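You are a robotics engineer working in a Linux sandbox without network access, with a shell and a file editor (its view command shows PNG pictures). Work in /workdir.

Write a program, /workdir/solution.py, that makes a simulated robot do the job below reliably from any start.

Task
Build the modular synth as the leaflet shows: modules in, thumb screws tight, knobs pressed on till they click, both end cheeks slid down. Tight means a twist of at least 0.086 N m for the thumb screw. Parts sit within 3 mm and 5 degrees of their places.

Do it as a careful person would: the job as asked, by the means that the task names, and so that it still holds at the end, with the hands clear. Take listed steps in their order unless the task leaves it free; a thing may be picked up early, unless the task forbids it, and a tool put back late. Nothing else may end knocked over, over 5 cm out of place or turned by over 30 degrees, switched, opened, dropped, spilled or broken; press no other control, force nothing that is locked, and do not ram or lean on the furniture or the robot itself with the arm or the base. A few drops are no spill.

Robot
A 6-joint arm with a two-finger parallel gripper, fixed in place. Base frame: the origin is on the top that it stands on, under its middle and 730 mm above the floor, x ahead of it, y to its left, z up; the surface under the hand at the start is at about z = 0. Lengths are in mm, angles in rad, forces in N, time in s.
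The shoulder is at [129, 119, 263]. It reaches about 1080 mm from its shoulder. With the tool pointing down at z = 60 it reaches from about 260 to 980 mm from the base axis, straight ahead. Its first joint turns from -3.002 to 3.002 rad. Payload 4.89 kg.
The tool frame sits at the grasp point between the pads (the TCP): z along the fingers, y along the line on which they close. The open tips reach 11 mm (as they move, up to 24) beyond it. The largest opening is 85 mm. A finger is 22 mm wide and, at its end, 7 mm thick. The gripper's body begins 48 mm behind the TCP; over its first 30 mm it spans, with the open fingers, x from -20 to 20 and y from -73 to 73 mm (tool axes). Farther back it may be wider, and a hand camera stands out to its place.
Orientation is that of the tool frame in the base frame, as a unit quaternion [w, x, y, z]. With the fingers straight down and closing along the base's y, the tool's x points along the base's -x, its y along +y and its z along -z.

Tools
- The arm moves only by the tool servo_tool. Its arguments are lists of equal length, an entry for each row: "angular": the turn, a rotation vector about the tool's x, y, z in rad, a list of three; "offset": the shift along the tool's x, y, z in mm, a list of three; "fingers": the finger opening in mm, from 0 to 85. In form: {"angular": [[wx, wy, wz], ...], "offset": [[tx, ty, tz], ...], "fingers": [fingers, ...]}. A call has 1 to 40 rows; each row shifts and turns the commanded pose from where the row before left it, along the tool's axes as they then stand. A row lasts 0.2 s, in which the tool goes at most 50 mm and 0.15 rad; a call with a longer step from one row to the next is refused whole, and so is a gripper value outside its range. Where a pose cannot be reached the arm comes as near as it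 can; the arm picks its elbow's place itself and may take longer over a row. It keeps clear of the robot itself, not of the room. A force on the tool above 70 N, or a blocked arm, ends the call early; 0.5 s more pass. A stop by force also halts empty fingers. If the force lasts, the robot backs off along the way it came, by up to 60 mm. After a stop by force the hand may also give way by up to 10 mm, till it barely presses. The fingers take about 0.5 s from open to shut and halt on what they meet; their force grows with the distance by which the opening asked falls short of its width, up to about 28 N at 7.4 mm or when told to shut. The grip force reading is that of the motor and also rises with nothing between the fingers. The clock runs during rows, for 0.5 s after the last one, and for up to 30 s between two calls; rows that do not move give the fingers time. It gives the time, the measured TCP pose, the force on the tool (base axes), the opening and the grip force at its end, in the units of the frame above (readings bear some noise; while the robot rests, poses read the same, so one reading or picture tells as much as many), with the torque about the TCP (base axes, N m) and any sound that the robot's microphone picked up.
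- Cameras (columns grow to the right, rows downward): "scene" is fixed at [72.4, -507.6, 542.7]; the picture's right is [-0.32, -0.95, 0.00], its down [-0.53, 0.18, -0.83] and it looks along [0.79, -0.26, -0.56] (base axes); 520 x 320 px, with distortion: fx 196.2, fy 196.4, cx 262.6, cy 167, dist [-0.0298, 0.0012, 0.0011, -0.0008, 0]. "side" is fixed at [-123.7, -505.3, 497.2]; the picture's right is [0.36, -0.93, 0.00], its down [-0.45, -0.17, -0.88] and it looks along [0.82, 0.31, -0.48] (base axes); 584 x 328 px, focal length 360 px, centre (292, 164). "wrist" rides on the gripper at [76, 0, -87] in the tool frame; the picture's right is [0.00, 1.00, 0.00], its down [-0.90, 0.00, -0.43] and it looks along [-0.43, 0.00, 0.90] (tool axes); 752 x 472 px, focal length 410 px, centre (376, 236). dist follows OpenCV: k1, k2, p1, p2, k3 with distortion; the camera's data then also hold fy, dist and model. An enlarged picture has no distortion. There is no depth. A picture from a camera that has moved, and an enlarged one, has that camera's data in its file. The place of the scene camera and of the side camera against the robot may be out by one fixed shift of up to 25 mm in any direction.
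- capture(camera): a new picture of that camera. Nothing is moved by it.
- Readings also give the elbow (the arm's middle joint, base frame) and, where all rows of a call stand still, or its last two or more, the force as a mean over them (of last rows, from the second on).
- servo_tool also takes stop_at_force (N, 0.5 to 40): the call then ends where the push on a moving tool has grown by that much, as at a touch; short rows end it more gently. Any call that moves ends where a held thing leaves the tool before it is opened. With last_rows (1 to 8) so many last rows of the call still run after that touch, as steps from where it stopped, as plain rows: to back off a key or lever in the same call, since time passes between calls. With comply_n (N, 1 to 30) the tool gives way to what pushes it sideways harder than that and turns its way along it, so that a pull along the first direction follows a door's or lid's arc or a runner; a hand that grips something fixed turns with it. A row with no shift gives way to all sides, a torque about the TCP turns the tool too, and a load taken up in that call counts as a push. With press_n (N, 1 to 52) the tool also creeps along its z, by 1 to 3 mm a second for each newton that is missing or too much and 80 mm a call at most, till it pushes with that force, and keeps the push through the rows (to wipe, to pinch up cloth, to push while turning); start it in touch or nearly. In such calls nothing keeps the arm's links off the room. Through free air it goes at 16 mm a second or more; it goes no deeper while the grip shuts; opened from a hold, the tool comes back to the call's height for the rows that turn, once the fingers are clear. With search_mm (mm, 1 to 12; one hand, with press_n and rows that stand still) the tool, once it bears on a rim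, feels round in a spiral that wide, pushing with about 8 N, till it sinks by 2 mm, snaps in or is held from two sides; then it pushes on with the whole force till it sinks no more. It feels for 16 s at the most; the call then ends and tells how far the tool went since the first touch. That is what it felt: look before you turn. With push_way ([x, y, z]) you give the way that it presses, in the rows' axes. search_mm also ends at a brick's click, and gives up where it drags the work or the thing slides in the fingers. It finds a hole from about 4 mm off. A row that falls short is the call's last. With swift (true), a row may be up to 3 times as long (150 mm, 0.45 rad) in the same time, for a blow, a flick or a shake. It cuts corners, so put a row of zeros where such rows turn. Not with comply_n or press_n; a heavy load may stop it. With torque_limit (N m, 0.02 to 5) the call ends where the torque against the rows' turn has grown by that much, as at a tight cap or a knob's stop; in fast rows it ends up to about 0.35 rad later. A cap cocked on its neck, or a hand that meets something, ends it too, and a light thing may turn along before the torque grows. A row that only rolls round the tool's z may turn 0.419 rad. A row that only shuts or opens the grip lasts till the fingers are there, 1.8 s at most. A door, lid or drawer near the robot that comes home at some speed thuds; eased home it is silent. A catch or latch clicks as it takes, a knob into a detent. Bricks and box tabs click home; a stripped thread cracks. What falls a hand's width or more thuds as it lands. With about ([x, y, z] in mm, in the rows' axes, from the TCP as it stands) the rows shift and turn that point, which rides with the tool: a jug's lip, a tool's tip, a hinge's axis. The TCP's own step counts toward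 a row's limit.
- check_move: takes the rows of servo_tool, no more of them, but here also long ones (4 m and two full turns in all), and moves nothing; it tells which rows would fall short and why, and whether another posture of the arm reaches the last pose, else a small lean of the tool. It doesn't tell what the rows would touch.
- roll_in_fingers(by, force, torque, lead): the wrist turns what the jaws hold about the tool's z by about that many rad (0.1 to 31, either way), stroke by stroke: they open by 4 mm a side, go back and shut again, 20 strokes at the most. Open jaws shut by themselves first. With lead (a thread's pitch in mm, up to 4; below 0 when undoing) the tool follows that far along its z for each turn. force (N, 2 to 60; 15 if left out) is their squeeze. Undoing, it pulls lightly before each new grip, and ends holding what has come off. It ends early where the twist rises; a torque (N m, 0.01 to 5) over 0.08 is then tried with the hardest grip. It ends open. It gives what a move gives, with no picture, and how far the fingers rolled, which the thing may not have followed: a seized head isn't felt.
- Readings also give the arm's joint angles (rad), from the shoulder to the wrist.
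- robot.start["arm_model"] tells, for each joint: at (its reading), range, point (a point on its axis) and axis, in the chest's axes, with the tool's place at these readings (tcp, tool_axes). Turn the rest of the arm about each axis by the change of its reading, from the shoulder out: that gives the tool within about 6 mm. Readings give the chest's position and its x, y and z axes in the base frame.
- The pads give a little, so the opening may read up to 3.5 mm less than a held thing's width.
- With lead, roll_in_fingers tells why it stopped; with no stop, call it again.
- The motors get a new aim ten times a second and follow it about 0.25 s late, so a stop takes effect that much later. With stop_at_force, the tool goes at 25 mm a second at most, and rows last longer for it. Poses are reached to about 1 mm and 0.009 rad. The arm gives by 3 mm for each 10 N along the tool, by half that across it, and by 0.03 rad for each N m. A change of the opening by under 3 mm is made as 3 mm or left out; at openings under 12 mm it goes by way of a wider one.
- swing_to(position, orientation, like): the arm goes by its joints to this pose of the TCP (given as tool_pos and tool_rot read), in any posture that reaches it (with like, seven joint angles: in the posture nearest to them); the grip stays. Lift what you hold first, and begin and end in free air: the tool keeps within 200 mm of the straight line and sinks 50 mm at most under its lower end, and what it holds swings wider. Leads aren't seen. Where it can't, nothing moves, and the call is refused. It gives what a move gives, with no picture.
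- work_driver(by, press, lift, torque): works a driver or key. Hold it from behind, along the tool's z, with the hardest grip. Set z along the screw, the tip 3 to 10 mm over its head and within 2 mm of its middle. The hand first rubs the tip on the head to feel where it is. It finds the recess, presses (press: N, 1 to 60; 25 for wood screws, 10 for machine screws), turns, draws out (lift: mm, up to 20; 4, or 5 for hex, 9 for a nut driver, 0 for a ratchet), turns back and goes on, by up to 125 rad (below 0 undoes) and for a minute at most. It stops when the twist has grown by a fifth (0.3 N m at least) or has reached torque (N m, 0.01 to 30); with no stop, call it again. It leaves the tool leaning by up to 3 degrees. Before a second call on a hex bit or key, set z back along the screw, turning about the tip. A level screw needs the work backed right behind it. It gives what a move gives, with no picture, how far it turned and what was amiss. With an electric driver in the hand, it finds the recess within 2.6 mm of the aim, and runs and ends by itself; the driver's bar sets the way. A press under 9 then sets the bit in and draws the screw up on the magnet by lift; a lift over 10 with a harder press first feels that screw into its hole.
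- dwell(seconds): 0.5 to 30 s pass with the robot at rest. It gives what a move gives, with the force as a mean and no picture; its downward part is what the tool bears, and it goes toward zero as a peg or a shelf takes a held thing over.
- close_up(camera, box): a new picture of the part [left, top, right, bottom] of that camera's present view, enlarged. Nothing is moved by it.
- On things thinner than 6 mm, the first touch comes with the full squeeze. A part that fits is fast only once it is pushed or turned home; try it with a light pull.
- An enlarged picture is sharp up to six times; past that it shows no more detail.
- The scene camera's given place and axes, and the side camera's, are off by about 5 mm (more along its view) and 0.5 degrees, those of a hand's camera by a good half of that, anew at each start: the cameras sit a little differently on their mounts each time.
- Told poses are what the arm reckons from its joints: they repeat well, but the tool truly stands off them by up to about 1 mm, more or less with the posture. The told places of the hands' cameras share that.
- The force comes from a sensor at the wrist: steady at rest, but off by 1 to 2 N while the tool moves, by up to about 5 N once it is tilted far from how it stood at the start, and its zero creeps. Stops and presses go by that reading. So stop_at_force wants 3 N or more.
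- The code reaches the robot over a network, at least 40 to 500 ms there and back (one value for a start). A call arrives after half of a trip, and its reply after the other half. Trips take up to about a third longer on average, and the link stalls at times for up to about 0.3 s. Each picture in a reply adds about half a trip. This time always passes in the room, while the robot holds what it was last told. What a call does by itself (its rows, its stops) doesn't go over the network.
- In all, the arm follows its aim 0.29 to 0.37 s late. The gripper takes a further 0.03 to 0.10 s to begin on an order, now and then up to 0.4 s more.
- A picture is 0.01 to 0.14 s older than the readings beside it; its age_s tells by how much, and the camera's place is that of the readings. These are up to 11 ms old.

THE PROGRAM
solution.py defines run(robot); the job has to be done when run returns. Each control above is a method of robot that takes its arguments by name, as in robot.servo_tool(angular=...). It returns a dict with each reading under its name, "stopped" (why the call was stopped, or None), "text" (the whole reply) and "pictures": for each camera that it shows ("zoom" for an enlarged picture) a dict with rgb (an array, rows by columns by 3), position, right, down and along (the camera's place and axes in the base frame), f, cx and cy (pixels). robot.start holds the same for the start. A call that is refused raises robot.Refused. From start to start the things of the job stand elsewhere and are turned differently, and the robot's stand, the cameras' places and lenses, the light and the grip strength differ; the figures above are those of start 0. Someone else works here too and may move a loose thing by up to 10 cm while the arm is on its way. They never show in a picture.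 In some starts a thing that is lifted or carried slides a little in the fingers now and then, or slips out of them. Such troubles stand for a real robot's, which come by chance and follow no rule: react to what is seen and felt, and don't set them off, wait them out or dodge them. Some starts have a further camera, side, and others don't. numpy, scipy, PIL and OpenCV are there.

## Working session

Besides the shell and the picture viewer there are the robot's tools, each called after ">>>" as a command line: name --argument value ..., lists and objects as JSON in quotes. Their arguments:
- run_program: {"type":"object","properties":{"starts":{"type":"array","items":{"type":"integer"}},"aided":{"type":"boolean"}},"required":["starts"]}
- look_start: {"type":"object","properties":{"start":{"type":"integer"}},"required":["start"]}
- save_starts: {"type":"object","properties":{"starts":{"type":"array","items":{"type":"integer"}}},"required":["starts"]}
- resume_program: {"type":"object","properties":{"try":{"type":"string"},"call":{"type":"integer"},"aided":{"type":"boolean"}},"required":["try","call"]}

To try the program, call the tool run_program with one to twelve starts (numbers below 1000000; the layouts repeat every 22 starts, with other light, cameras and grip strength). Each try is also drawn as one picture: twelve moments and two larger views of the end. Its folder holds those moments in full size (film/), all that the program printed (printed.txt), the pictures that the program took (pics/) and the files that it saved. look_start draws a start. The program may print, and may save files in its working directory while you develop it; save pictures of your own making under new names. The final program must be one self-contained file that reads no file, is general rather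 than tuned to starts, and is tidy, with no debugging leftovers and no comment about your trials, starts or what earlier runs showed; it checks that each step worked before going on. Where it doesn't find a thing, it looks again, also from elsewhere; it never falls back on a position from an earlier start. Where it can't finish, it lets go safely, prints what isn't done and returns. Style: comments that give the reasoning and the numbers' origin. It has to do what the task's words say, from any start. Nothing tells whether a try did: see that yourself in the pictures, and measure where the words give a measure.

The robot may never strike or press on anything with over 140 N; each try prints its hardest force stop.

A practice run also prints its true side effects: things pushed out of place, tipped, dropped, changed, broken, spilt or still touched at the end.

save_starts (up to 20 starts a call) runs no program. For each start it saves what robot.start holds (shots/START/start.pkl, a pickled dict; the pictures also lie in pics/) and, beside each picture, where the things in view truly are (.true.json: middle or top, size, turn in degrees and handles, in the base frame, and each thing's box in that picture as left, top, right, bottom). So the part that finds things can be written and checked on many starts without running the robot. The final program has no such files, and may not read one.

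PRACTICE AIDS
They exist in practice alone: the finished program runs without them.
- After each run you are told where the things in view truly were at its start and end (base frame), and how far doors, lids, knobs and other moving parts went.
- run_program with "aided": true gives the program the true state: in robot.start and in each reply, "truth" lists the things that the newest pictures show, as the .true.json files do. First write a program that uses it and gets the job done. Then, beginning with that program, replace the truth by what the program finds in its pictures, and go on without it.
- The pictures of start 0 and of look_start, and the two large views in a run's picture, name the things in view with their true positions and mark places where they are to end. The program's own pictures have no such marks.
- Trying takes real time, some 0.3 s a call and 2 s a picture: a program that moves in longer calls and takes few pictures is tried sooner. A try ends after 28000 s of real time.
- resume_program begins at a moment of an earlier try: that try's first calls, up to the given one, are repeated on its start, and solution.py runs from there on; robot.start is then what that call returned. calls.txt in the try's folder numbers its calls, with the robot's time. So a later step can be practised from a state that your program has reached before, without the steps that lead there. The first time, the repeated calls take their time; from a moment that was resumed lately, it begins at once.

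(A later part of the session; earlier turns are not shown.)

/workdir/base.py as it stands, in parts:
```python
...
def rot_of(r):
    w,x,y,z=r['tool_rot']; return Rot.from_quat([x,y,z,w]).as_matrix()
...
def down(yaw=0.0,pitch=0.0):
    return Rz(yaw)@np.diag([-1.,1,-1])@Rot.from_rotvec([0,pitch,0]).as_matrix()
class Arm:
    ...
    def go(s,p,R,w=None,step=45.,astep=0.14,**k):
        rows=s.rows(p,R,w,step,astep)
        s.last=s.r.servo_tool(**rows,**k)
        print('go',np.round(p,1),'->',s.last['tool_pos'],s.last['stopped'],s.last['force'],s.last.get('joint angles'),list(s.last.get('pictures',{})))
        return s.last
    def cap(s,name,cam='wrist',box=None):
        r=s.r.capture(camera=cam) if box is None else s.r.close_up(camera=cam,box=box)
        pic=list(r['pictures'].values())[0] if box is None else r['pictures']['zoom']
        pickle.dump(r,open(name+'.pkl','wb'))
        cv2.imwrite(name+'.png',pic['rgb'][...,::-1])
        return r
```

>>> run_program --starts '[0]' --aided true

```text
start 0: the program ran to its end; ended at 6 s after 8 calls; force stops 0; side effects: none; picture: runs/003_start0/film.png
truly, at the start (base frame, mm): synth skiff middle [651.0, -166.0, 30.0], turned 157.0 degrees; oscillator module middle [449.0, -241.0, 24.0], turned 171.0 degrees; filter module middle [975.0, -212.0, 24.0], turned 107.0 degrees; envelope module middle [345.0, -206.0, 24.0], turned 7.0 degrees; amplifier module middle [843.0, -278.0, 24.0], turned -175.0 degrees; wooden end cheek middle [853.0, -409.0, 28.0], turned -99.0 degrees; wooden end cheek middle [436.0, -386.0, 28.0], turned -91.0 degrees; thumb screw middle [872.0, -26.0, 8.0], turned -110.0 degrees; thumb screw middle [688.0, -321.0, 8.0], turned 61.0 degrees; thumb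 screw middle [336.0, -329.0, 8.0], turned -150.0 degrees; thumb screw middle [482.0, -422.0, 8.0], turned -5.0 degrees; red knob middle [943.0, -291.0, 9.0], turned -23.0 degrees; red knob middle [484.0, -341.0, 9.0], turned 9.0 degrees; yellow knob middle [819.0, -22.0, 9.0], turned 63.0 degrees; yellow knob middle [428.0, -47.0, 9.0], turned 39.0 degrees; blue knob middle [289.0, -411.0, 9.0], turned -99.0 degrees
truly, at the end (base frame, mm): synth skiff middle [651.0, -166.0, 30.0], turned 157.0 degrees; oscillator module middle [449.0, -241.0, 24.0], turned 171.0 degrees; filter module middle [975.0, -212.0, 24.0], turned 107.0 degrees; envelope module middle [345.0, -206.0, 24.0], turned 7.0 degrees; amplifier module middle [843.0, -278.0, 24.0], turned -175.0 degrees; wooden end cheek middle [853.0, -409.0, 28.0], turned -99.0 degrees; wooden end cheek middle [436.0, -386.0, 28.0], turned -91.0 degrees; thumb screw middle [688.0, -321.0, 8.0], turned 61.0 degrees; thumb screw middle [336.0, -329.0, 8.0], turned -150.0 degrees; thumb screw middle [482.0, -422.0, 8.0], turned -5.0 degrees; red knob middle [943.0, -291.0, 9.0], turned -23.0 degrees; red knob middle [484.0, -341.0, 9.0], turned 9.0 degrees; yellow knob middle [819.0, -22.0, 9.0], turned 63.0 degrees; yellow knob middle [428.0, -47.0, 9.0], turned 39.0 degrees; blue knob middle [925.0, -473.0, 9.0], turned -71.0 degrees; blue knob middle [289.0, -411.0, 9.0], turned -99.0 degrees
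go [ 513 -108  350] -> [513.0, -108.1, 350.4] None [0.2, -0.4, -0.2] [-0.524, -0.082, 0.0, 1.895, 1.815, 1.576, 1.216] []
t: 3.3
tool_pos: [513.0, -108.1, 350.4]
tool_rot: [0.002, 0.764, 0.645, -0.002]
force: [0.2, -0.4, -0.2]
moment: [0.08, 0.02, -0.02]
gripper_width: 85.3
grasp_force: 0.1
joint angles: [-0.524, -0.082, 0.0, 1.895, 1.815, 1.576, 1.216]
elbow: [34.1, 22.9, 687.0]
joints allow a turn about the tool's z of: [1.745, -4.189]
chest position: [0.1, -0.1, 263.1]
chest axes: [[1.0, 0.0, 0.0], [0.0, 1.0, 0.0], [0.0, 0.0, 1.0]]
go [ 660 -230  260] -> [660.2, -230.1, 259.1] None [-0.9, 0.3, 0.3] [-0.417, 0.419, 0.0, 1.641, 2.166, 2.0, 1.306] []
taken
2.48 times; it has an f, cx and cy of its own {'position': array([ 678.2, -125.8,  304.7]), 'right': array([ 0.9845, -0.1756, -0.0029]), 'down': array([-0.1084, -0.6202,  0.777 ]), 'along': array([-0.1382, -0.7645, -0.6296]), 'f': 1018.7, 'cx': 564.8, 'cy': 586.3, 'age_s': 0.027, 'rgb': (472, 752, 3)}
2.48 times; it has an f, cx and cy of its own {'position': array([ 678.5, -125.8,  304.9]), 'right': array([ 0.9845, -0.1755, -0.0025]), 'down': array([-0.1085, -0.6202,  0.7769]), 'along': array([-0.138 , -0.7646, -0.6296]), 'f': 1018.7, 'cx': 192.2, 'cy': 586.3, 'age_s': 0.04, 'rgb': (472, 752, 3)}
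2.48 times; it has an f, cx and cy of its own {'position': array([ 678.5, -125.8,  304.9]), 'right': array([ 0.9845, -0.1754, -0.0023]), 'down': array([-0.1086, -0.6201,  0.777 ]), 'along': array([-0.1378, -0.7647, -0.6295]), 'f': 1018.7, 'cx': 564.8, 'cy': 213.6, 'age_s': 0.019, 'rgb': (472, 752, 3)}
2.48 times; it has an f, cx and cy of its own {'position': array([ 678.5, -125.8,  305. ]), 'right': array([ 0.9845, -0.1753, -0.0022]), 'down': array([-0.1086, -0.6201,  0.777 ]), 'along': array([-0.1377, -0.7647, -0.6294]), 'f': 1018.7, 'cx': 192.2, 'cy': 213.6, 'age_s': 0.042, 'rgb': (472, 752, 3)}
```

```bash
cd /workdir; find runs -type f | head -50; cat runs/003_start0/calls.txt
```

```text
runs/003_start0/a1.png
runs/003_start0/film/04_5s.png
runs/003_start0/film/05_5s.png
runs/003_start0/film/03_5s.png
runs/003_start0/film/01_0s.png
runs/003_start0/film/11_6s.png
runs/003_start0/film/08_5s.png
runs/003_start0/film/02_0s.png
runs/003_start0/film/07_5s.png
runs/003_start0/film/00_0s.png
runs/003_start0/film/06_5s.png
runs/003_start0/film/10_6s.png
runs/003_start0/film/09_6s.png
runs/003_start0/a2.png
runs/003_start0/calls.txt
runs/003_start0/solution.py
runs/003_start0/a2_0.pkl
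runs/003_start0/a2.pkl
runs/003_start0/a2_3.pkl
runs/003_start0/a1.pkl
runs/003_start0/a2_2.pkl
runs/003_start0/a2_1.png
runs/003_start0/a2_1.pkl
runs/003_start0/a2_3.png
runs/003_start0/a2_2.png
runs/003_start0/a2_0.png
runs/003_start0/printed.txt
runs/003_start0/pics/007_zoom.json
runs/003_start0/pics/005_wrist.json
runs/003_start0/pics/008_zoom.png
runs/003_start0/pics/000_scene.png
runs/003_start0/pics/000_wrist.json
runs/003_start0/pics/000_scene.json
runs/003_start0/pics/005_wrist.png
runs/003_start0/pics/007_zoom.png
runs/003_start0/pics/008_zoom.json
runs/003_start0/pics/009_zoom.png
runs/003_start0/pics/000_wrist.png
runs/003_start0/pics/002_wrist.png
runs/003_start0/pics/002_wrist.json
runs/003_start0/pics/006_zoom.json
runs/003_start0/pics/006_zoom.png
runs/003_start0/pics/000_side.json
runs/003_start0/pics/009_zoom.json
runs/003_start0/pics/000_side.png
runs/003_start0/film.png
1 3.3 s servo_tool
2 3.4 s capture
3 5.2 s servo_tool
4 5.3 s capture
5 5.5 s close_up
6 5.7 s close_up
7 5.9 s close_up
8 6.0 s close_up
```

View /workdir/runs/003_start0/a2.png

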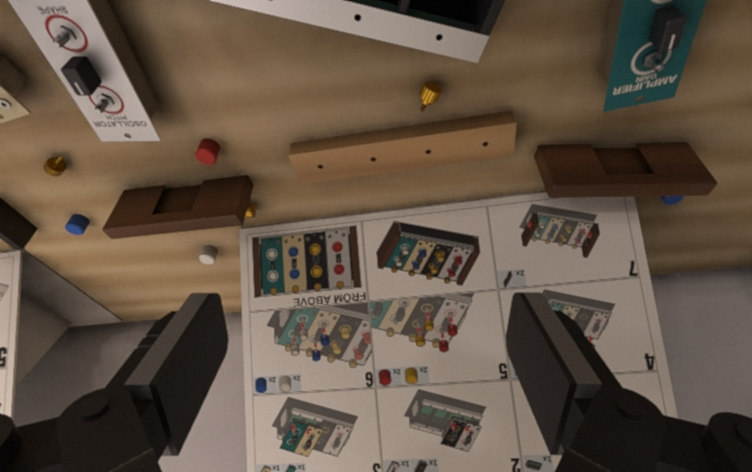

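View /workdir/runs/003_start0/film.png

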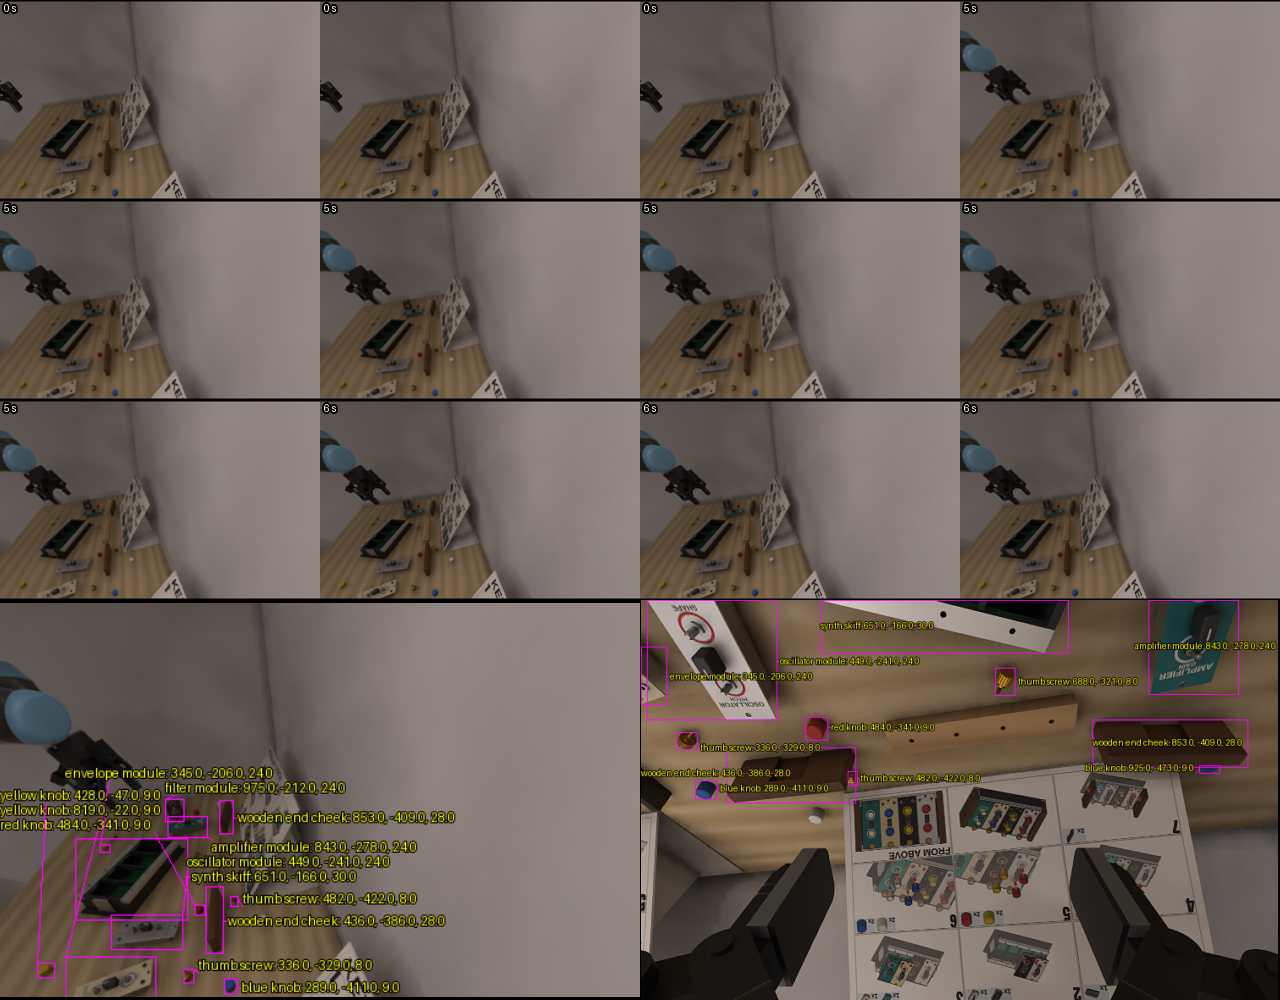

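```bash
cd /workdir; cat base.py > solution.py; cat >> solution.py <<'E'
def run(robot):
    a=Arm(robot)
    a.go([513,-108,350],down(-np.pi/2-0.17))
    a.go([660,-270,290],down(-np.pi/2-0.17,-0.85))
    r=a.cap('a2'); print(r['text'])
    k=0
    for y in (30,130,230):
      for x in (160,300,440):
        r=a.cap(f'a2_{k}',box=[x,y,x+190,y+119]); k+=1
E
```

```text
(no output)
```

>>> run_program --starts '[0]' --aided true

```text
start 0: the program ran to its end; ended at 7 s after 12 calls; force stops 0; side effects: none; picture: runs/004_start0/film.png
truly, at the start (base frame, mm): synth skiff middle [651.0, -166.0, 30.0], turned 157.0 degrees; oscillator module middle [449.0, -241.0, 24.0], turned 171.0 degrees; filter module middle [975.0, -212.0, 24.0], turned 107.0 degrees; envelope module middle [345.0, -206.0, 24.0], turned 7.0 degrees; amplifier module middle [843.0, -278.0, 24.0], turned -175.0 degrees; wooden end cheek middle [853.0, -409.0, 28.0], turned -99.0 degrees; wooden end cheek middle [436.0, -386.0, 28.0], turned -91.0 degrees; thumb screw middle [872.0, -26.0, 8.0], turned -110.0 degrees; thumb screw middle [688.0, -321.0, 8.0], turned 61.0 degrees; thumb screw middle [336.0, -329.0, 8.0], turned -150.0 degrees; thumb screw middle [482.0, -422.0, 8.0], turned -5.0 degrees; red knob middle [943.0, -291.0, 9.0], turned -23.0 degrees; red knob middle [484.0, -341.0, 9.0], turned 9.0 degrees; yellow knob middle [819.0, -22.0, 9.0], turned 63.0 degrees; yellow knob middle [428.0, -47.0, 9.0], turned 39.0 degrees; blue knob middle [289.0, -411.0, 9.0], turned -99.0 degrees
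truly, at the end (base frame, mm): synth skiff middle [651.0, -166.0, 30.0], turned 157.0 degrees; oscillator module middle [449.0, -241.0, 24.0], turned 171.0 degrees; filter module middle [975.0, -212.0, 24.0], turned 107.0 degrees; envelope module middle [345.0, -206.0, 24.0], turned 7.0 degrees; amplifier module middle [843.0, -278.0, 24.0], turned -175.0 degrees; wooden end cheek middle [853.0, -409.0, 28.0], turned -99.0 degrees; wooden end cheek middle [436.0, -386.0, 28.0], turned -91.0 degrees; thumb screw middle [688.0, -321.0, 8.0], turned 61.0 degrees; thumb screw middle [336.0, -329.0, 8.0], turned -150.0 degrees; thumb screw middle [482.0, -422.0, 8.0], turned -5.0 degrees; red knob middle [943.0, -291.0, 9.0], turned -23.0 degrees; red knob middle [484.0, -341.0, 9.0], turned 9.0 degrees; yellow knob middle [819.0, -22.0, 9.0], turned 63.0 degrees; yellow knob middle [428.0, -47.0, 9.0], turned 39.0 degrees; blue knob middle [925.0, -473.0, 9.0], turned -71.0 degrees; blue knob middle [289.0, -411.0, 9.0], turned -99.0 degrees
go [ 513 -108  350] -> [513.0, -108.1, 350.6] None [0.0, -0.5, 0.0] [-0.524, -0.082, 0.0, 1.895, 1.815, 1.576, 1.218] []
go [ 660 -270  290] -> [659.9, -270.1, 289.1] None [-1.9, 0.8, 0.3] [-0.358, 0.476, 0.0, 1.663, 2.344, 2.393, 1.293] []
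taken
```

```bash
cd /workdir; cat > mont.py <<'E'
import sys
from PIL import Image, ImageDraw
# usage: mont.py out ncols scale rot files...
out,n,sc,rot=sys.argv[1],int(sys.argv[2]),float(sys.argv[3]),int(sys.argv[4]); fs=sys.argv[5:]
ims=[Image.open(f).convert('RGB').rotate(rot,expand=True) for f in fs]
ims=[i.resize((int(i.width*sc),int(i.height*sc)),Image.LANCZOS) for i in ims]
w=max(i.width for i in ims);h=max(i.height for i in ims)
M=Image.new('RGB',(w*n,h*((len(ims)+n-1)//n)))
for k,i in enumerate(ims):
    ImageDraw.Draw(i).text((3,3),fs[k].split('/')[-1],fill=(255,255,0))
    M.paste(i,((k%n)*w,(k//n)*h))
M.save(out)
E
cd runs/004_start0; python3 ../../mont.py ../../v/a.png 3 0.9 180 a2_8.png a2_7.png a2_6.png a2_5.png a2_4.png a2_3.png a2_2.png a2_1.png a2_0.png;  python3 ../../mont.py ../../v/b.png 1 1.5 180 a2.png
```

```text
(no output)
```

View /workdir/v/a.png

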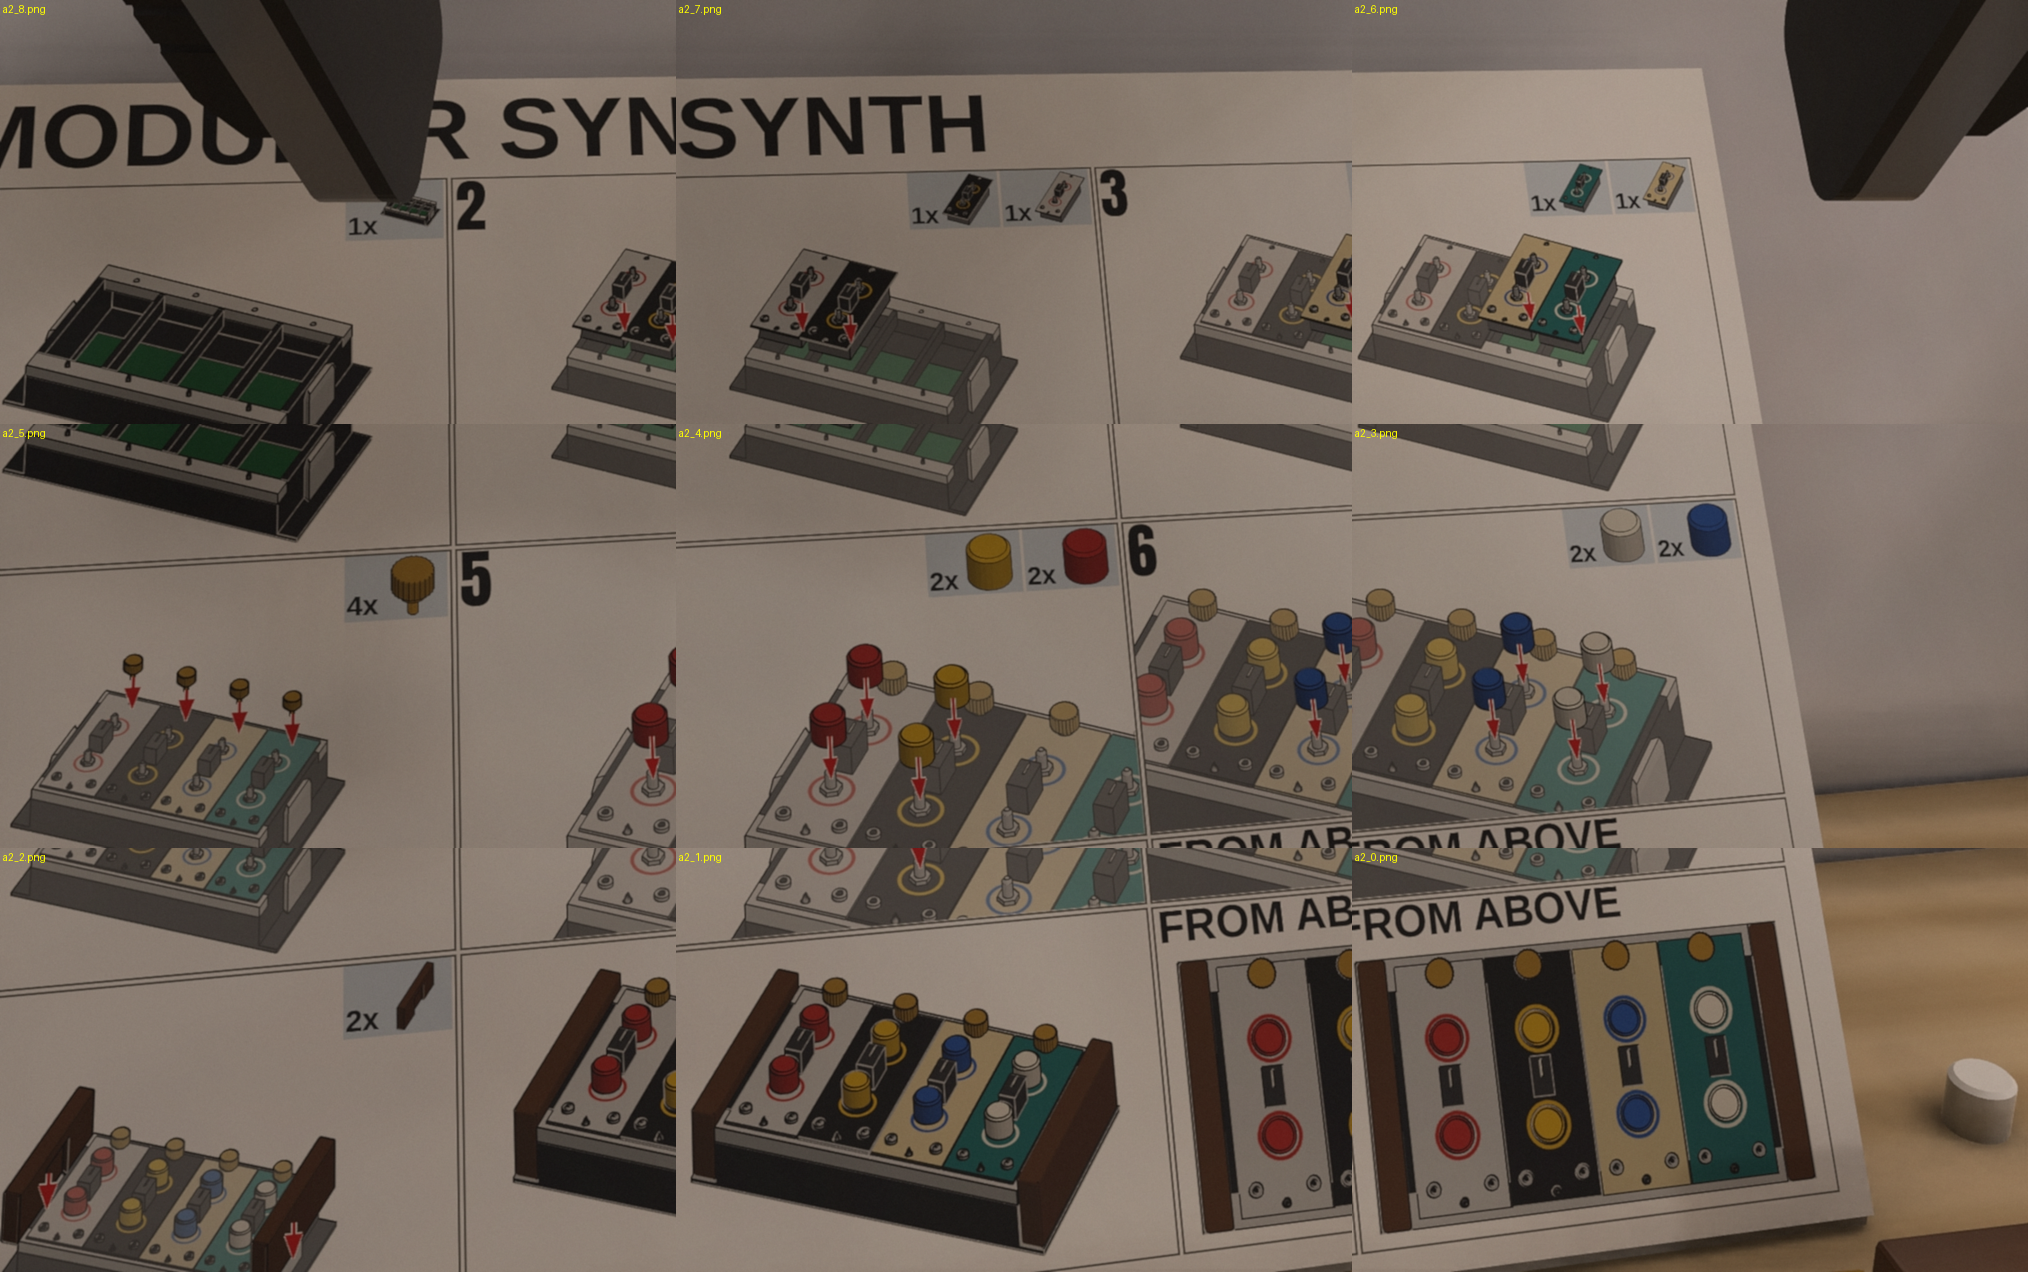

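View /workdir/v/b.png

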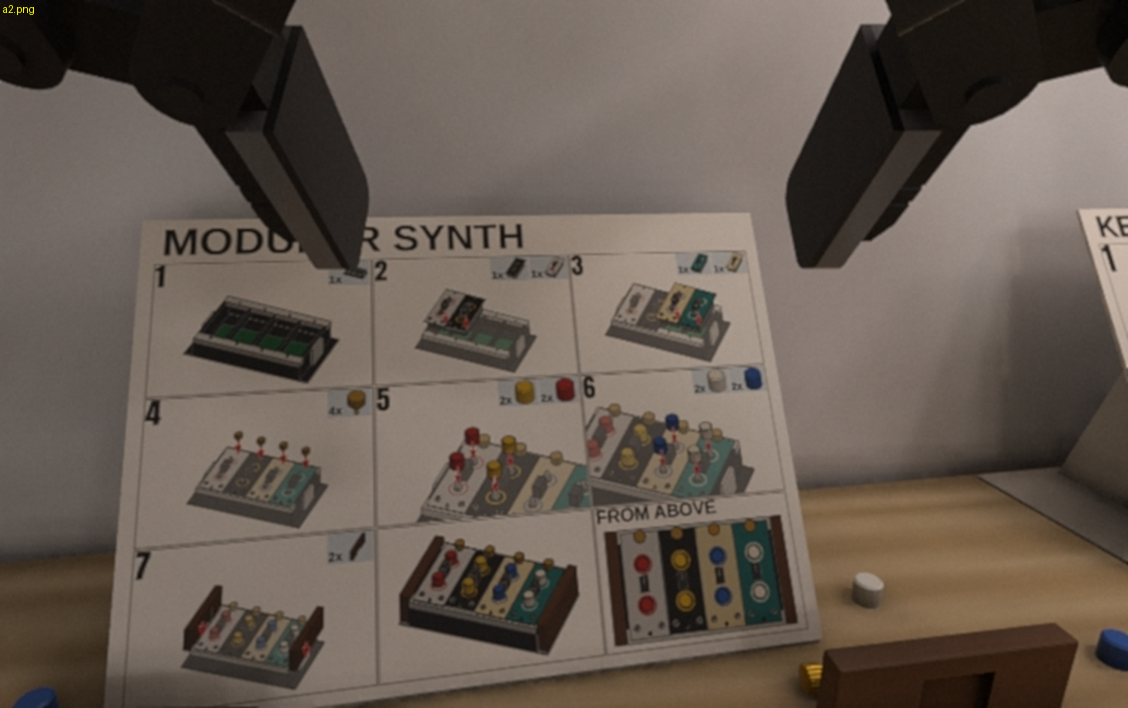

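```bash
cd /workdir; python3 -c "
import pickle,numpy as np
from base import *
np.set_printoptions(precision=3,suppress=True,linewidth=200)
for s in range(24):
    d=pickle.load(open(f'shots/{s}/start.pkl','rb'))
    R=rot_of(d);p=np.array(d['tool_pos']);w=d['pictures']['wrist']
    print(s,p,d['tool_rot'],d['joint angles'],R.T@(w['position']-p),R.T@w['along'],w['f'],w['cx'],w['cy'],w.get('dist'),d['chest position'],list(d['pictures']))
" | cut -c1-230; python3 mont.py v/a.png 4 0.8 0 $(for s in 6 7 8 9 10 11 12 13 14 15 16 17 18 19 20 21; do echo shots/$s/pics/000_side.png; done)
```

```text
0 [ 513.3 -108.4  311.5] [0.0, -0.001, 1.0, 0.0] [-0.527, -0.052, 0.0, 1.972, 1.92, 1.571, -0.527] [ 77.1     0.054 -87.   ] [-0.43  -0.002  0.903] 410.1 376.0 236.0 None [0.1, -0.1, 263.1] ['scene', 'wrist', 'side']
1 [527.5 -49.3 331.4] [0.0, -0.001, 1.0, 0.0] [-0.394, -0.058, 0.0, 1.923, 1.866, 1.571, -0.394] [ 75.901  -0.548 -87.1  ] [-0.429 -0.002  0.903] 410.1 376.0 236.0 None [0.1, 0.0, 263.0] ['scene', 'wrist', 'side']
2 [394.  179.4 299.7] [0.0, 0.0, 1.0, 0.0] [0.131, -0.274, 0.0, 2.183, 1.909, 1.571, 0.133] [ 75.8  -0.2 -87.2] [-0.431  0.     0.902] 410.1 376.0 236.0 None [0.0, -0.0, 263.0] ['scene', 'wrist', 'side']
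3 [486.6 -79.3 283.8] [0.001, -0.001, 1.0, 0.0] [-0.497, -0.108, 0.0, 2.098, 1.991, 1.571, -0.499] [ 77.025   0.054 -87.454] [-0.43   0.     0.903] 410.1 376.0 236.0 None [-0.0, -0.0, 262.7] ['scene', 'wrist', 'side']
4 [ 357.2 -462.   267.5] [0.0, -0.001, 1.0, 0.0] [-1.246, 0.188, 0.0, 1.833, 2.023, 1.571, -1.246] [ 76.601  -0.647 -87.   ] [-0.43   0.     0.903] 410.1 376.0 236.0 None [-0.2, 0.0, 262.9] ['scene', 'wrist', 'side']
5 [488.3 -50.4 273. ] [0.0, 0.001, 1.0, 0.0] [-0.433, -0.101, 0.0, 2.122, 2.021, 1.571, -0.431] [ 76.299  -0.653 -86.9  ] [-0.43   0.002  0.903] 410.1 376.0 236.0 None [0.1, 0.0, 263.1] ['scene', 'wrist', 'side']
6 [634.7 -57.9 332.6] [0.0, -0.001, 1.0, 0.0] [-0.335, 0.199, 0.0, 1.642, 1.841, 1.571, -0.335] [ 76.1    -0.048 -87.1  ] [-0.431 -0.     0.902] 410.1 376.0 236.0 None [0.1, 0.0, 262.9] ['scene', 'wrist', 'side']
7 [ 492.1 -149.4  303.7] [0.0, 0.0, 1.0, 0.0] [-0.63, -0.066, 0.0, 2.007, 1.941, 1.571, -0.63] [ 76.6   0.3 -87.1] [-0.429 -0.001  0.903] 410.1 376.0 236.0 None [0.0, -0.0, 263.0] ['scene', 'wrist', 'side']
8 [562.8  98.5 275.7] [-0.001, 0.001, 1.0, 0.0] [-0.072, 0.096, 0.0, 1.916, 2.011, 1.571, -0.07] [ 76.374  -0.653 -87.447] [-0.431  0.001  0.903] 410.1 376.0 236.0 None [-0.0, -0.0, 263.0] ['scene', 'wrist', 'side']
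9 [ 349.5 -280.3  340.3] [0.0, 0.0, 1.0, 0.0] [-1.108, -0.239, 0.0, 2.051, 1.812, 1.571, -1.108] [ 76.    0.4 -87. ] [-0.43   0.     0.903] 410.1 376.0 236.0 None [-0.0, -0.0, 263.1] ['scene', 'wrist', 'side']
10 [612.5  45.1 319. ] [-0.001, 0.0, 1.0, 0.0] [-0.162, 0.155, 0.0, 1.731, 1.885, 1.571, -0.162] [ 76.574   0.    -86.947] [-0.431 -0.001  0.903] 410.1 376.0 236.0 None [0.0, 0.1, 263.2] ['scene', 'wrist', 'side']
11 [ 253.4 -555.2  282.4] [0.001, 0.0, 1.0, 0.0] [-1.466, 0.262, 0.0, 1.7, 1.962, 1.569, -1.466] [ 76.626   0.7   -87.253] [-0.429 -0.     0.903] 410.1 376.0 236.0 None [0.1, 0.2, 262.9] ['scene', 'wrist', 'side']
12 [561.5  64.9 326. ] [0.0, 0.0, 1.0, 0.0] [-0.14, 0.035, 0.0, 1.847, 1.88, 1.571, -0.138] [ 75.6  -0.2 -87.1] [-0.431  0.     0.902] 410.1 376.0 236.0 None [0.0, -0.0, 263.0] ['scene', 'wrist', 'side']
13 [430.4 -52.  314.1] [0.001, -0.001, 1.0, -0.001] [-0.506, -0.302, 0.0, 2.164, 1.864, 1.573, -0.508] [ 75.826  -0.022 -86.952] [-0.43  -0.001  0.903] 410.1 376.0 236.0 None [0.2, 0.1, 263.1] ['scene', 'wrist', 'side']
14 [ 477.  -233.5  310.9] [0.0, 0.0, 1.0, 0.0] [-0.794, -0.023, 0.0, 1.944, 1.923, 1.571, -0.794] [ 76.1  -0.3 -87. ] [-0.431  0.001  0.902] 410.1 376.0 236.0 None [0.1, 0.3, 262.9] ['scene', 'wrist', 'side']
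15 [ 454.6 -123.4  300.4] [-0.001, 0.0, 1.0, 0.0] [-0.632, -0.178, 0.0, 2.11, 1.932, 1.573, -0.632] [ 76.974   0.8   -86.746] [-0.43  -0.     0.903] 410.1 376.0 236.0 None [-0.0, 0.2, 262.9] ['scene', 'wrist', 'side']
16 [479.2  71.  346.6] [0.0, 0.0, 1.0, 0.0] [-0.154, -0.183, 0.0, 1.991, 1.808, 1.571, -0.152] [ 76.4   0.4 -86.9] [-0.431 -0.001  0.902] 410.1 376.0 236.0 None [0.1, 0.1, 263.1] ['scene', 'wrist', 'side']
17 [465.3  41.7 330.4] [0.0, 0.0, 1.0, 0.0] [-0.232, -0.22, 0.0, 2.063, 1.843, 1.571, -0.232] [ 76.   -0.6 -87.1] [-0.43   0.     0.903] 410.1 376.0 236.0 None [0.1, -0.0, 263.1] ['scene', 'wrist', 'side']
18 [ 460.2 -162.2  260.3] [0.0, 0.0, 1.0, -0.001] [-0.7, -0.084, 0.0, 2.145, 2.061, 1.571, -0.7] [ 75.9    -0.374 -86.799] [-0.432  0.     0.902] 410.1 376.0 236.0 None [-0.0, 0.0, 262.8] ['scene', 'wrist', 'side']
19 [ 461.9 -374.6  357.1] [0.0, 0.001, 1.0, 0.0] [-0.997, 0.119, 0.0, 1.672, 1.791, 1.571, -0.995] [ 76.3    -0.053 -87.2  ] [-0.43   0.001  0.903] 410.1 376.0 236.0 None [-0.1, -0.1, 263.2] ['scene', 'wrist', 'side']
20 [ 413.5 -432.   295. ] [0.0, 0.0, 1.0, -0.001] [-1.127, 0.182, 0.0, 1.765, 1.948, 1.571, -1.129] [ 76.4     0.426 -87.101] [-0.431 -0.001  0.903] 410.1 376.0 236.0 None [-0.1, -0.2, 263.1] ['scene', 'wrist', 'side']
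21 [436.7 -27.  328.3] [0.001, -0.001, 1.0, -0.001] [-0.433, -0.304, 0.0, 2.128, 1.827, 1.573, -0.435] [ 75.826  -0.322 -87.151] [-0.429 -0.002  0.904] 410.1 376.0 236.0 None [-0.1, 0.1, 262.9] ['scene', 'wrist', 'side']
22 [469.4   9.2 322.2] [0.001, 0.001, 1.0, 0.001] [-0.312, -0.209, 0.0, 2.077, 1.868, 1.569, -0.311] [ 76.525  -0.479 -87.054] [-0.429 -0.     0.903] 410.1 376.0 236.0 None [-0.2, 0.0, 263.0] ['scene', 'wrist', 'side']
23 [545.4 -30.5 325.8] [0.001, 0.0, 1.0, -0.001] [-0.342, -0.014, 0.0, 1.895, 1.883, 1.571, -0.34] [ 76.526  -0.374 -87.253] [-0.43   0.002  0.903] 410.1 376.0 236.0 None [-0.0, -0.1, 263.0] ['scene', 'wrist', 'side']
```

View /workdir/v/a.png

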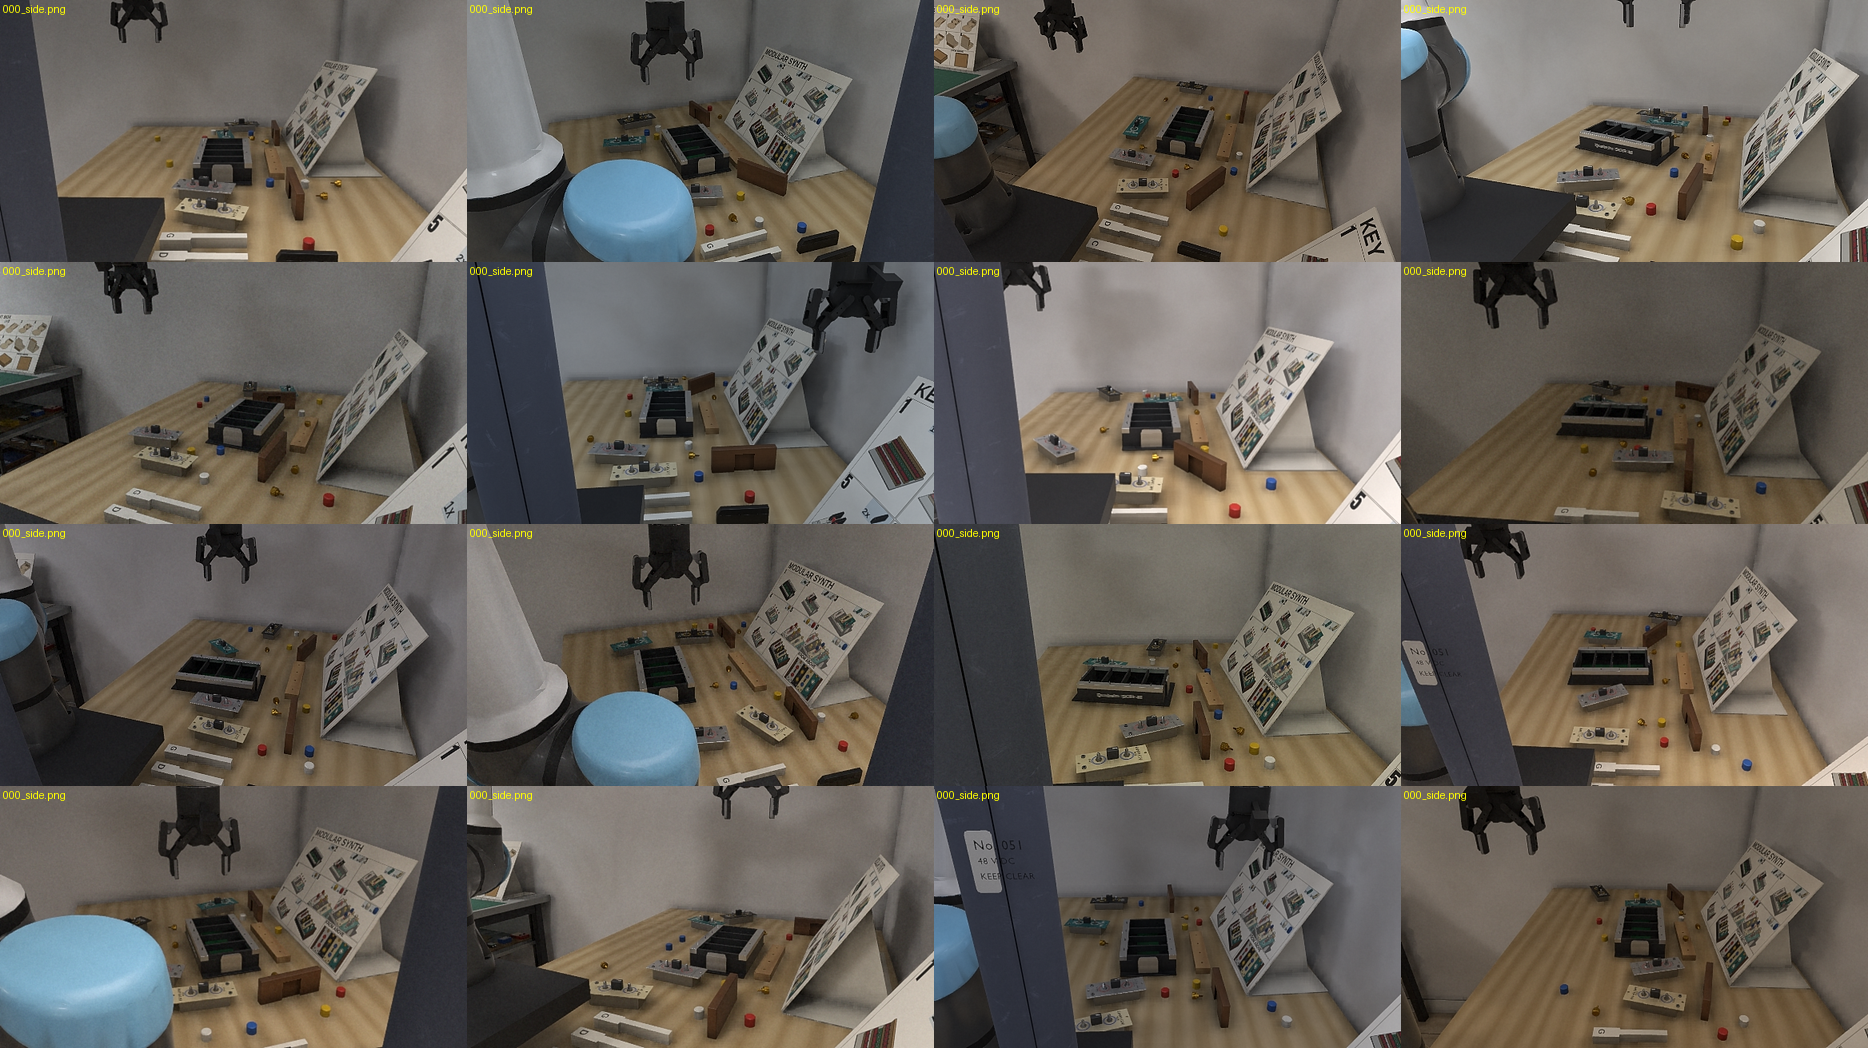

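```bash
cd /workdir; cat >> base.py <<'E'
CAM=np.array([76.3,0,-87.]); CA=np.arctan2(0.43,0.9028)
def view_pose(P,d,yaw,pitch=0.,row=170):
    """tool pose so that P shows at (376,row) from distance d"""
    R=down(yaw,pitch); a=CA+np.arctan2(row-236,410.1)
    ray=np.array([-np.sin(a),0,np.cos(a)])
    return np.array(P,float)-R@(CAM+d*ray),R
def proj(pic,P):
    d=np.asarray(P,float)-pic['position']
    z=d@pic['along']; return np.stack([pic['cx']+pic['f']*(d@pic['right'])/z,pic['cy']+pic['f']*(d@pic['down'])/z],-1)
def zoombox(u,v,k):
    w,h=752/k,472/k; l=min(max(u-w/2,0),752-w); t=min(max(v-h/2,0),472-h)
    return [int(l),int(t),int(l+w),int(t+h)]
E
sed -i "s/^        print('go'.*/        if s.last['stopped'] or np.linalg.norm(s.p-p)>3: print('go',np.round(p,1),'->',s.last['tool_pos'],s.last['stopped'])/" base.py
cat base.py > solution.py; cat >> solution.py <<'E'
def run(robot):
    a=Arm(robot)
    def shot(name,P,d,yaw,pitch,zooms,row=170):
        p,R=view_pose(P,d,yaw,pitch,row)
        a.go(p,R); a.last=robot.dwell(seconds=0.7)
        for k in zooms:
            if k==1: a.cap(name)
            else: a.cap(f'{name}_z{k}',box=zoombox(376,row,k))
    S=[651,-166,45]; y0=np.radians(157-180)
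    shot('top0',[450,-250,0],620,0,CA,[1],236)
    shot('top1',[850,-250,0],620,0,0.1,[1],236)
    shot('top2',[250,-350,0],520,-0.8,CA,[1],236)
    shot('sk0',S,330,y0-np.pi/2,CA,[1,2])
    shot('sk1',S,330,y0-np.pi/2,-0.4,[2])
    shot('sk2',S,330,y0,-0.4,[2])
    shot('sk2b',[651-114*np.cos(y0),-166-114*np.sin(y0),30],260,y0,-0.6,[3])
    shot('sk2c',[651-114*np.cos(y0),-166-114*np.sin(y0),30],260,y0,CA,[3])
    shot('sk3',S,330,y0+np.pi/2,-0.4,[2])
    M=[449,-241,28]
    shot('m0',M,280,np.radians(-9),CA,[3])
    shot('m1',M,280,np.radians(-9),-0.6,[3])
    shot('m2',M,280,np.radians(-99),-0.6,[3])
    shot('s0',[688,-321,8],280,np.radians(-29),CA,[6])
    shot('s1',[688,-321,8],280,np.radians(-100),-0.3,[6])
    shot('k0',[428,-47,8],240,np.radians(-29),-0.5,[6])
    shot('c0',[436,-386,28],300,np.radians(-91),-0.5,[2.5])
    shot('c1',[436,-386,28],300,np.radians(-91),CA,[2.5])
    shot('h0',[640,-370,10],300,np.radians(-100),CA,[2])
    shot('h1',[640,-370,10],300,np.radians(-100),-0.2,[2])
E
```

```text
(no output)
```

>>> run_program --starts '[0]' --aided true

```text
start 0: the program ran to its end; ended at 73 s after 58 calls; force stops 0; side effects: none; picture: runs/005_start0/film.png
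truly, at the start (base frame, mm): synth skiff middle [651.0, -166.0, 30.0], turned 157.0 degrees; oscillator module middle [449.0, -241.0, 24.0], turned 171.0 degrees; filter module middle [975.0, -212.0, 24.0], turned 107.0 degrees; envelope module middle [345.0, -206.0, 24.0], turned 7.0 degrees; amplifier module middle [843.0, -278.0, 24.0], turned -175.0 degrees; wooden end cheek middle [853.0, -409.0, 28.0], turned -99.0 degrees; wooden end cheek middle [436.0, -386.0, 28.0], turned -91.0 degrees; thumb screw middle [872.0, -26.0, 8.0], turned -110.0 degrees; thumb screw middle [688.0, -321.0, 8.0], turned 61.0 degrees; thumb screw middle [336.0, -329.0, 8.0], turned -150.0 degrees; thumb screw middle [482.0, -422.0, 8.0], turned -5.0 degrees; red knob middle [943.0, -291.0, 9.0], turned -23.0 degrees; red knob middle [484.0, -341.0, 9.0], turned 9.0 degrees; yellow knob middle [819.0, -22.0, 9.0], turned 63.0 degrees; yellow knob middle [428.0, -47.0, 9.0], turned 39.0 degrees; blue knob middle [289.0, -411.0, 9.0], turned -99.0 degrees
truly, at the end (base frame, mm): synth skiff middle [651.0, -166.0, 30.0], turned 157.0 degrees; oscillator module middle [449.0, -241.0, 24.0], turned 171.0 degrees; filter module middle [975.0, -212.0, 24.0], turned 107.0 degrees; envelope module middle [345.0, -206.0, 24.0], turned 7.0 degrees; amplifier module middle [843.0, -278.0, 24.0], turned -175.0 degrees; wooden end cheek middle [853.0, -409.0, 28.0], turned -99.0 degrees; wooden end cheek middle [436.0, -386.0, 28.0], turned -91.0 degrees; thumb screw middle [688.0, -321.0, 8.0], turned 61.0 degrees; thumb screw middle [336.0, -329.0, 8.0], turned -150.0 degrees; thumb screw middle [482.0, -422.0, 8.0], turned -5.0 degrees; red knob middle [943.0, -291.0, 9.0], turned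 -23.0 degrees; red knob middle [484.0, -341.0, 9.0], turned 9.0 degrees; yellow knob middle [819.0, -22.0, 9.0], turned 63.0 degrees; yellow knob middle [428.0, -47.0, 9.0], turned 39.0 degrees; blue knob middle [925.0, -473.0, 9.0], turned -71.0 degrees; blue knob middle [289.0, -411.0, 9.0], turned -99.0 degrees
go [ 465.4 -137.7  176.6] -> [347.7, -224.0, 175.9] None
go [374.7 -17.4 138. ] -> [417.1, -48.8, 142.9] None
```

```bash
cd /workdir/runs/005_start0; python3 ../../mont.py ../../v/a.png 2 1 0 top0.png top1.png top2.png sk0.png sk0_z2.png sk1_z2.png;  python3 ../../mont.py ../../v/b.png 2 1 0 sk2_z2.png sk2b_z3.png sk2c_z3.png sk3_z2.png m0_z3.png m1_z3.png; python3 ../../mont.py ../../v/c.png 2 1 0 m2_z3.png s0_z6.png s1_z6.png k0_z6.png c0_z2.5.png c1_z2.5.png h0_z2.png h1_z2.png
```

```text
(no output)
```

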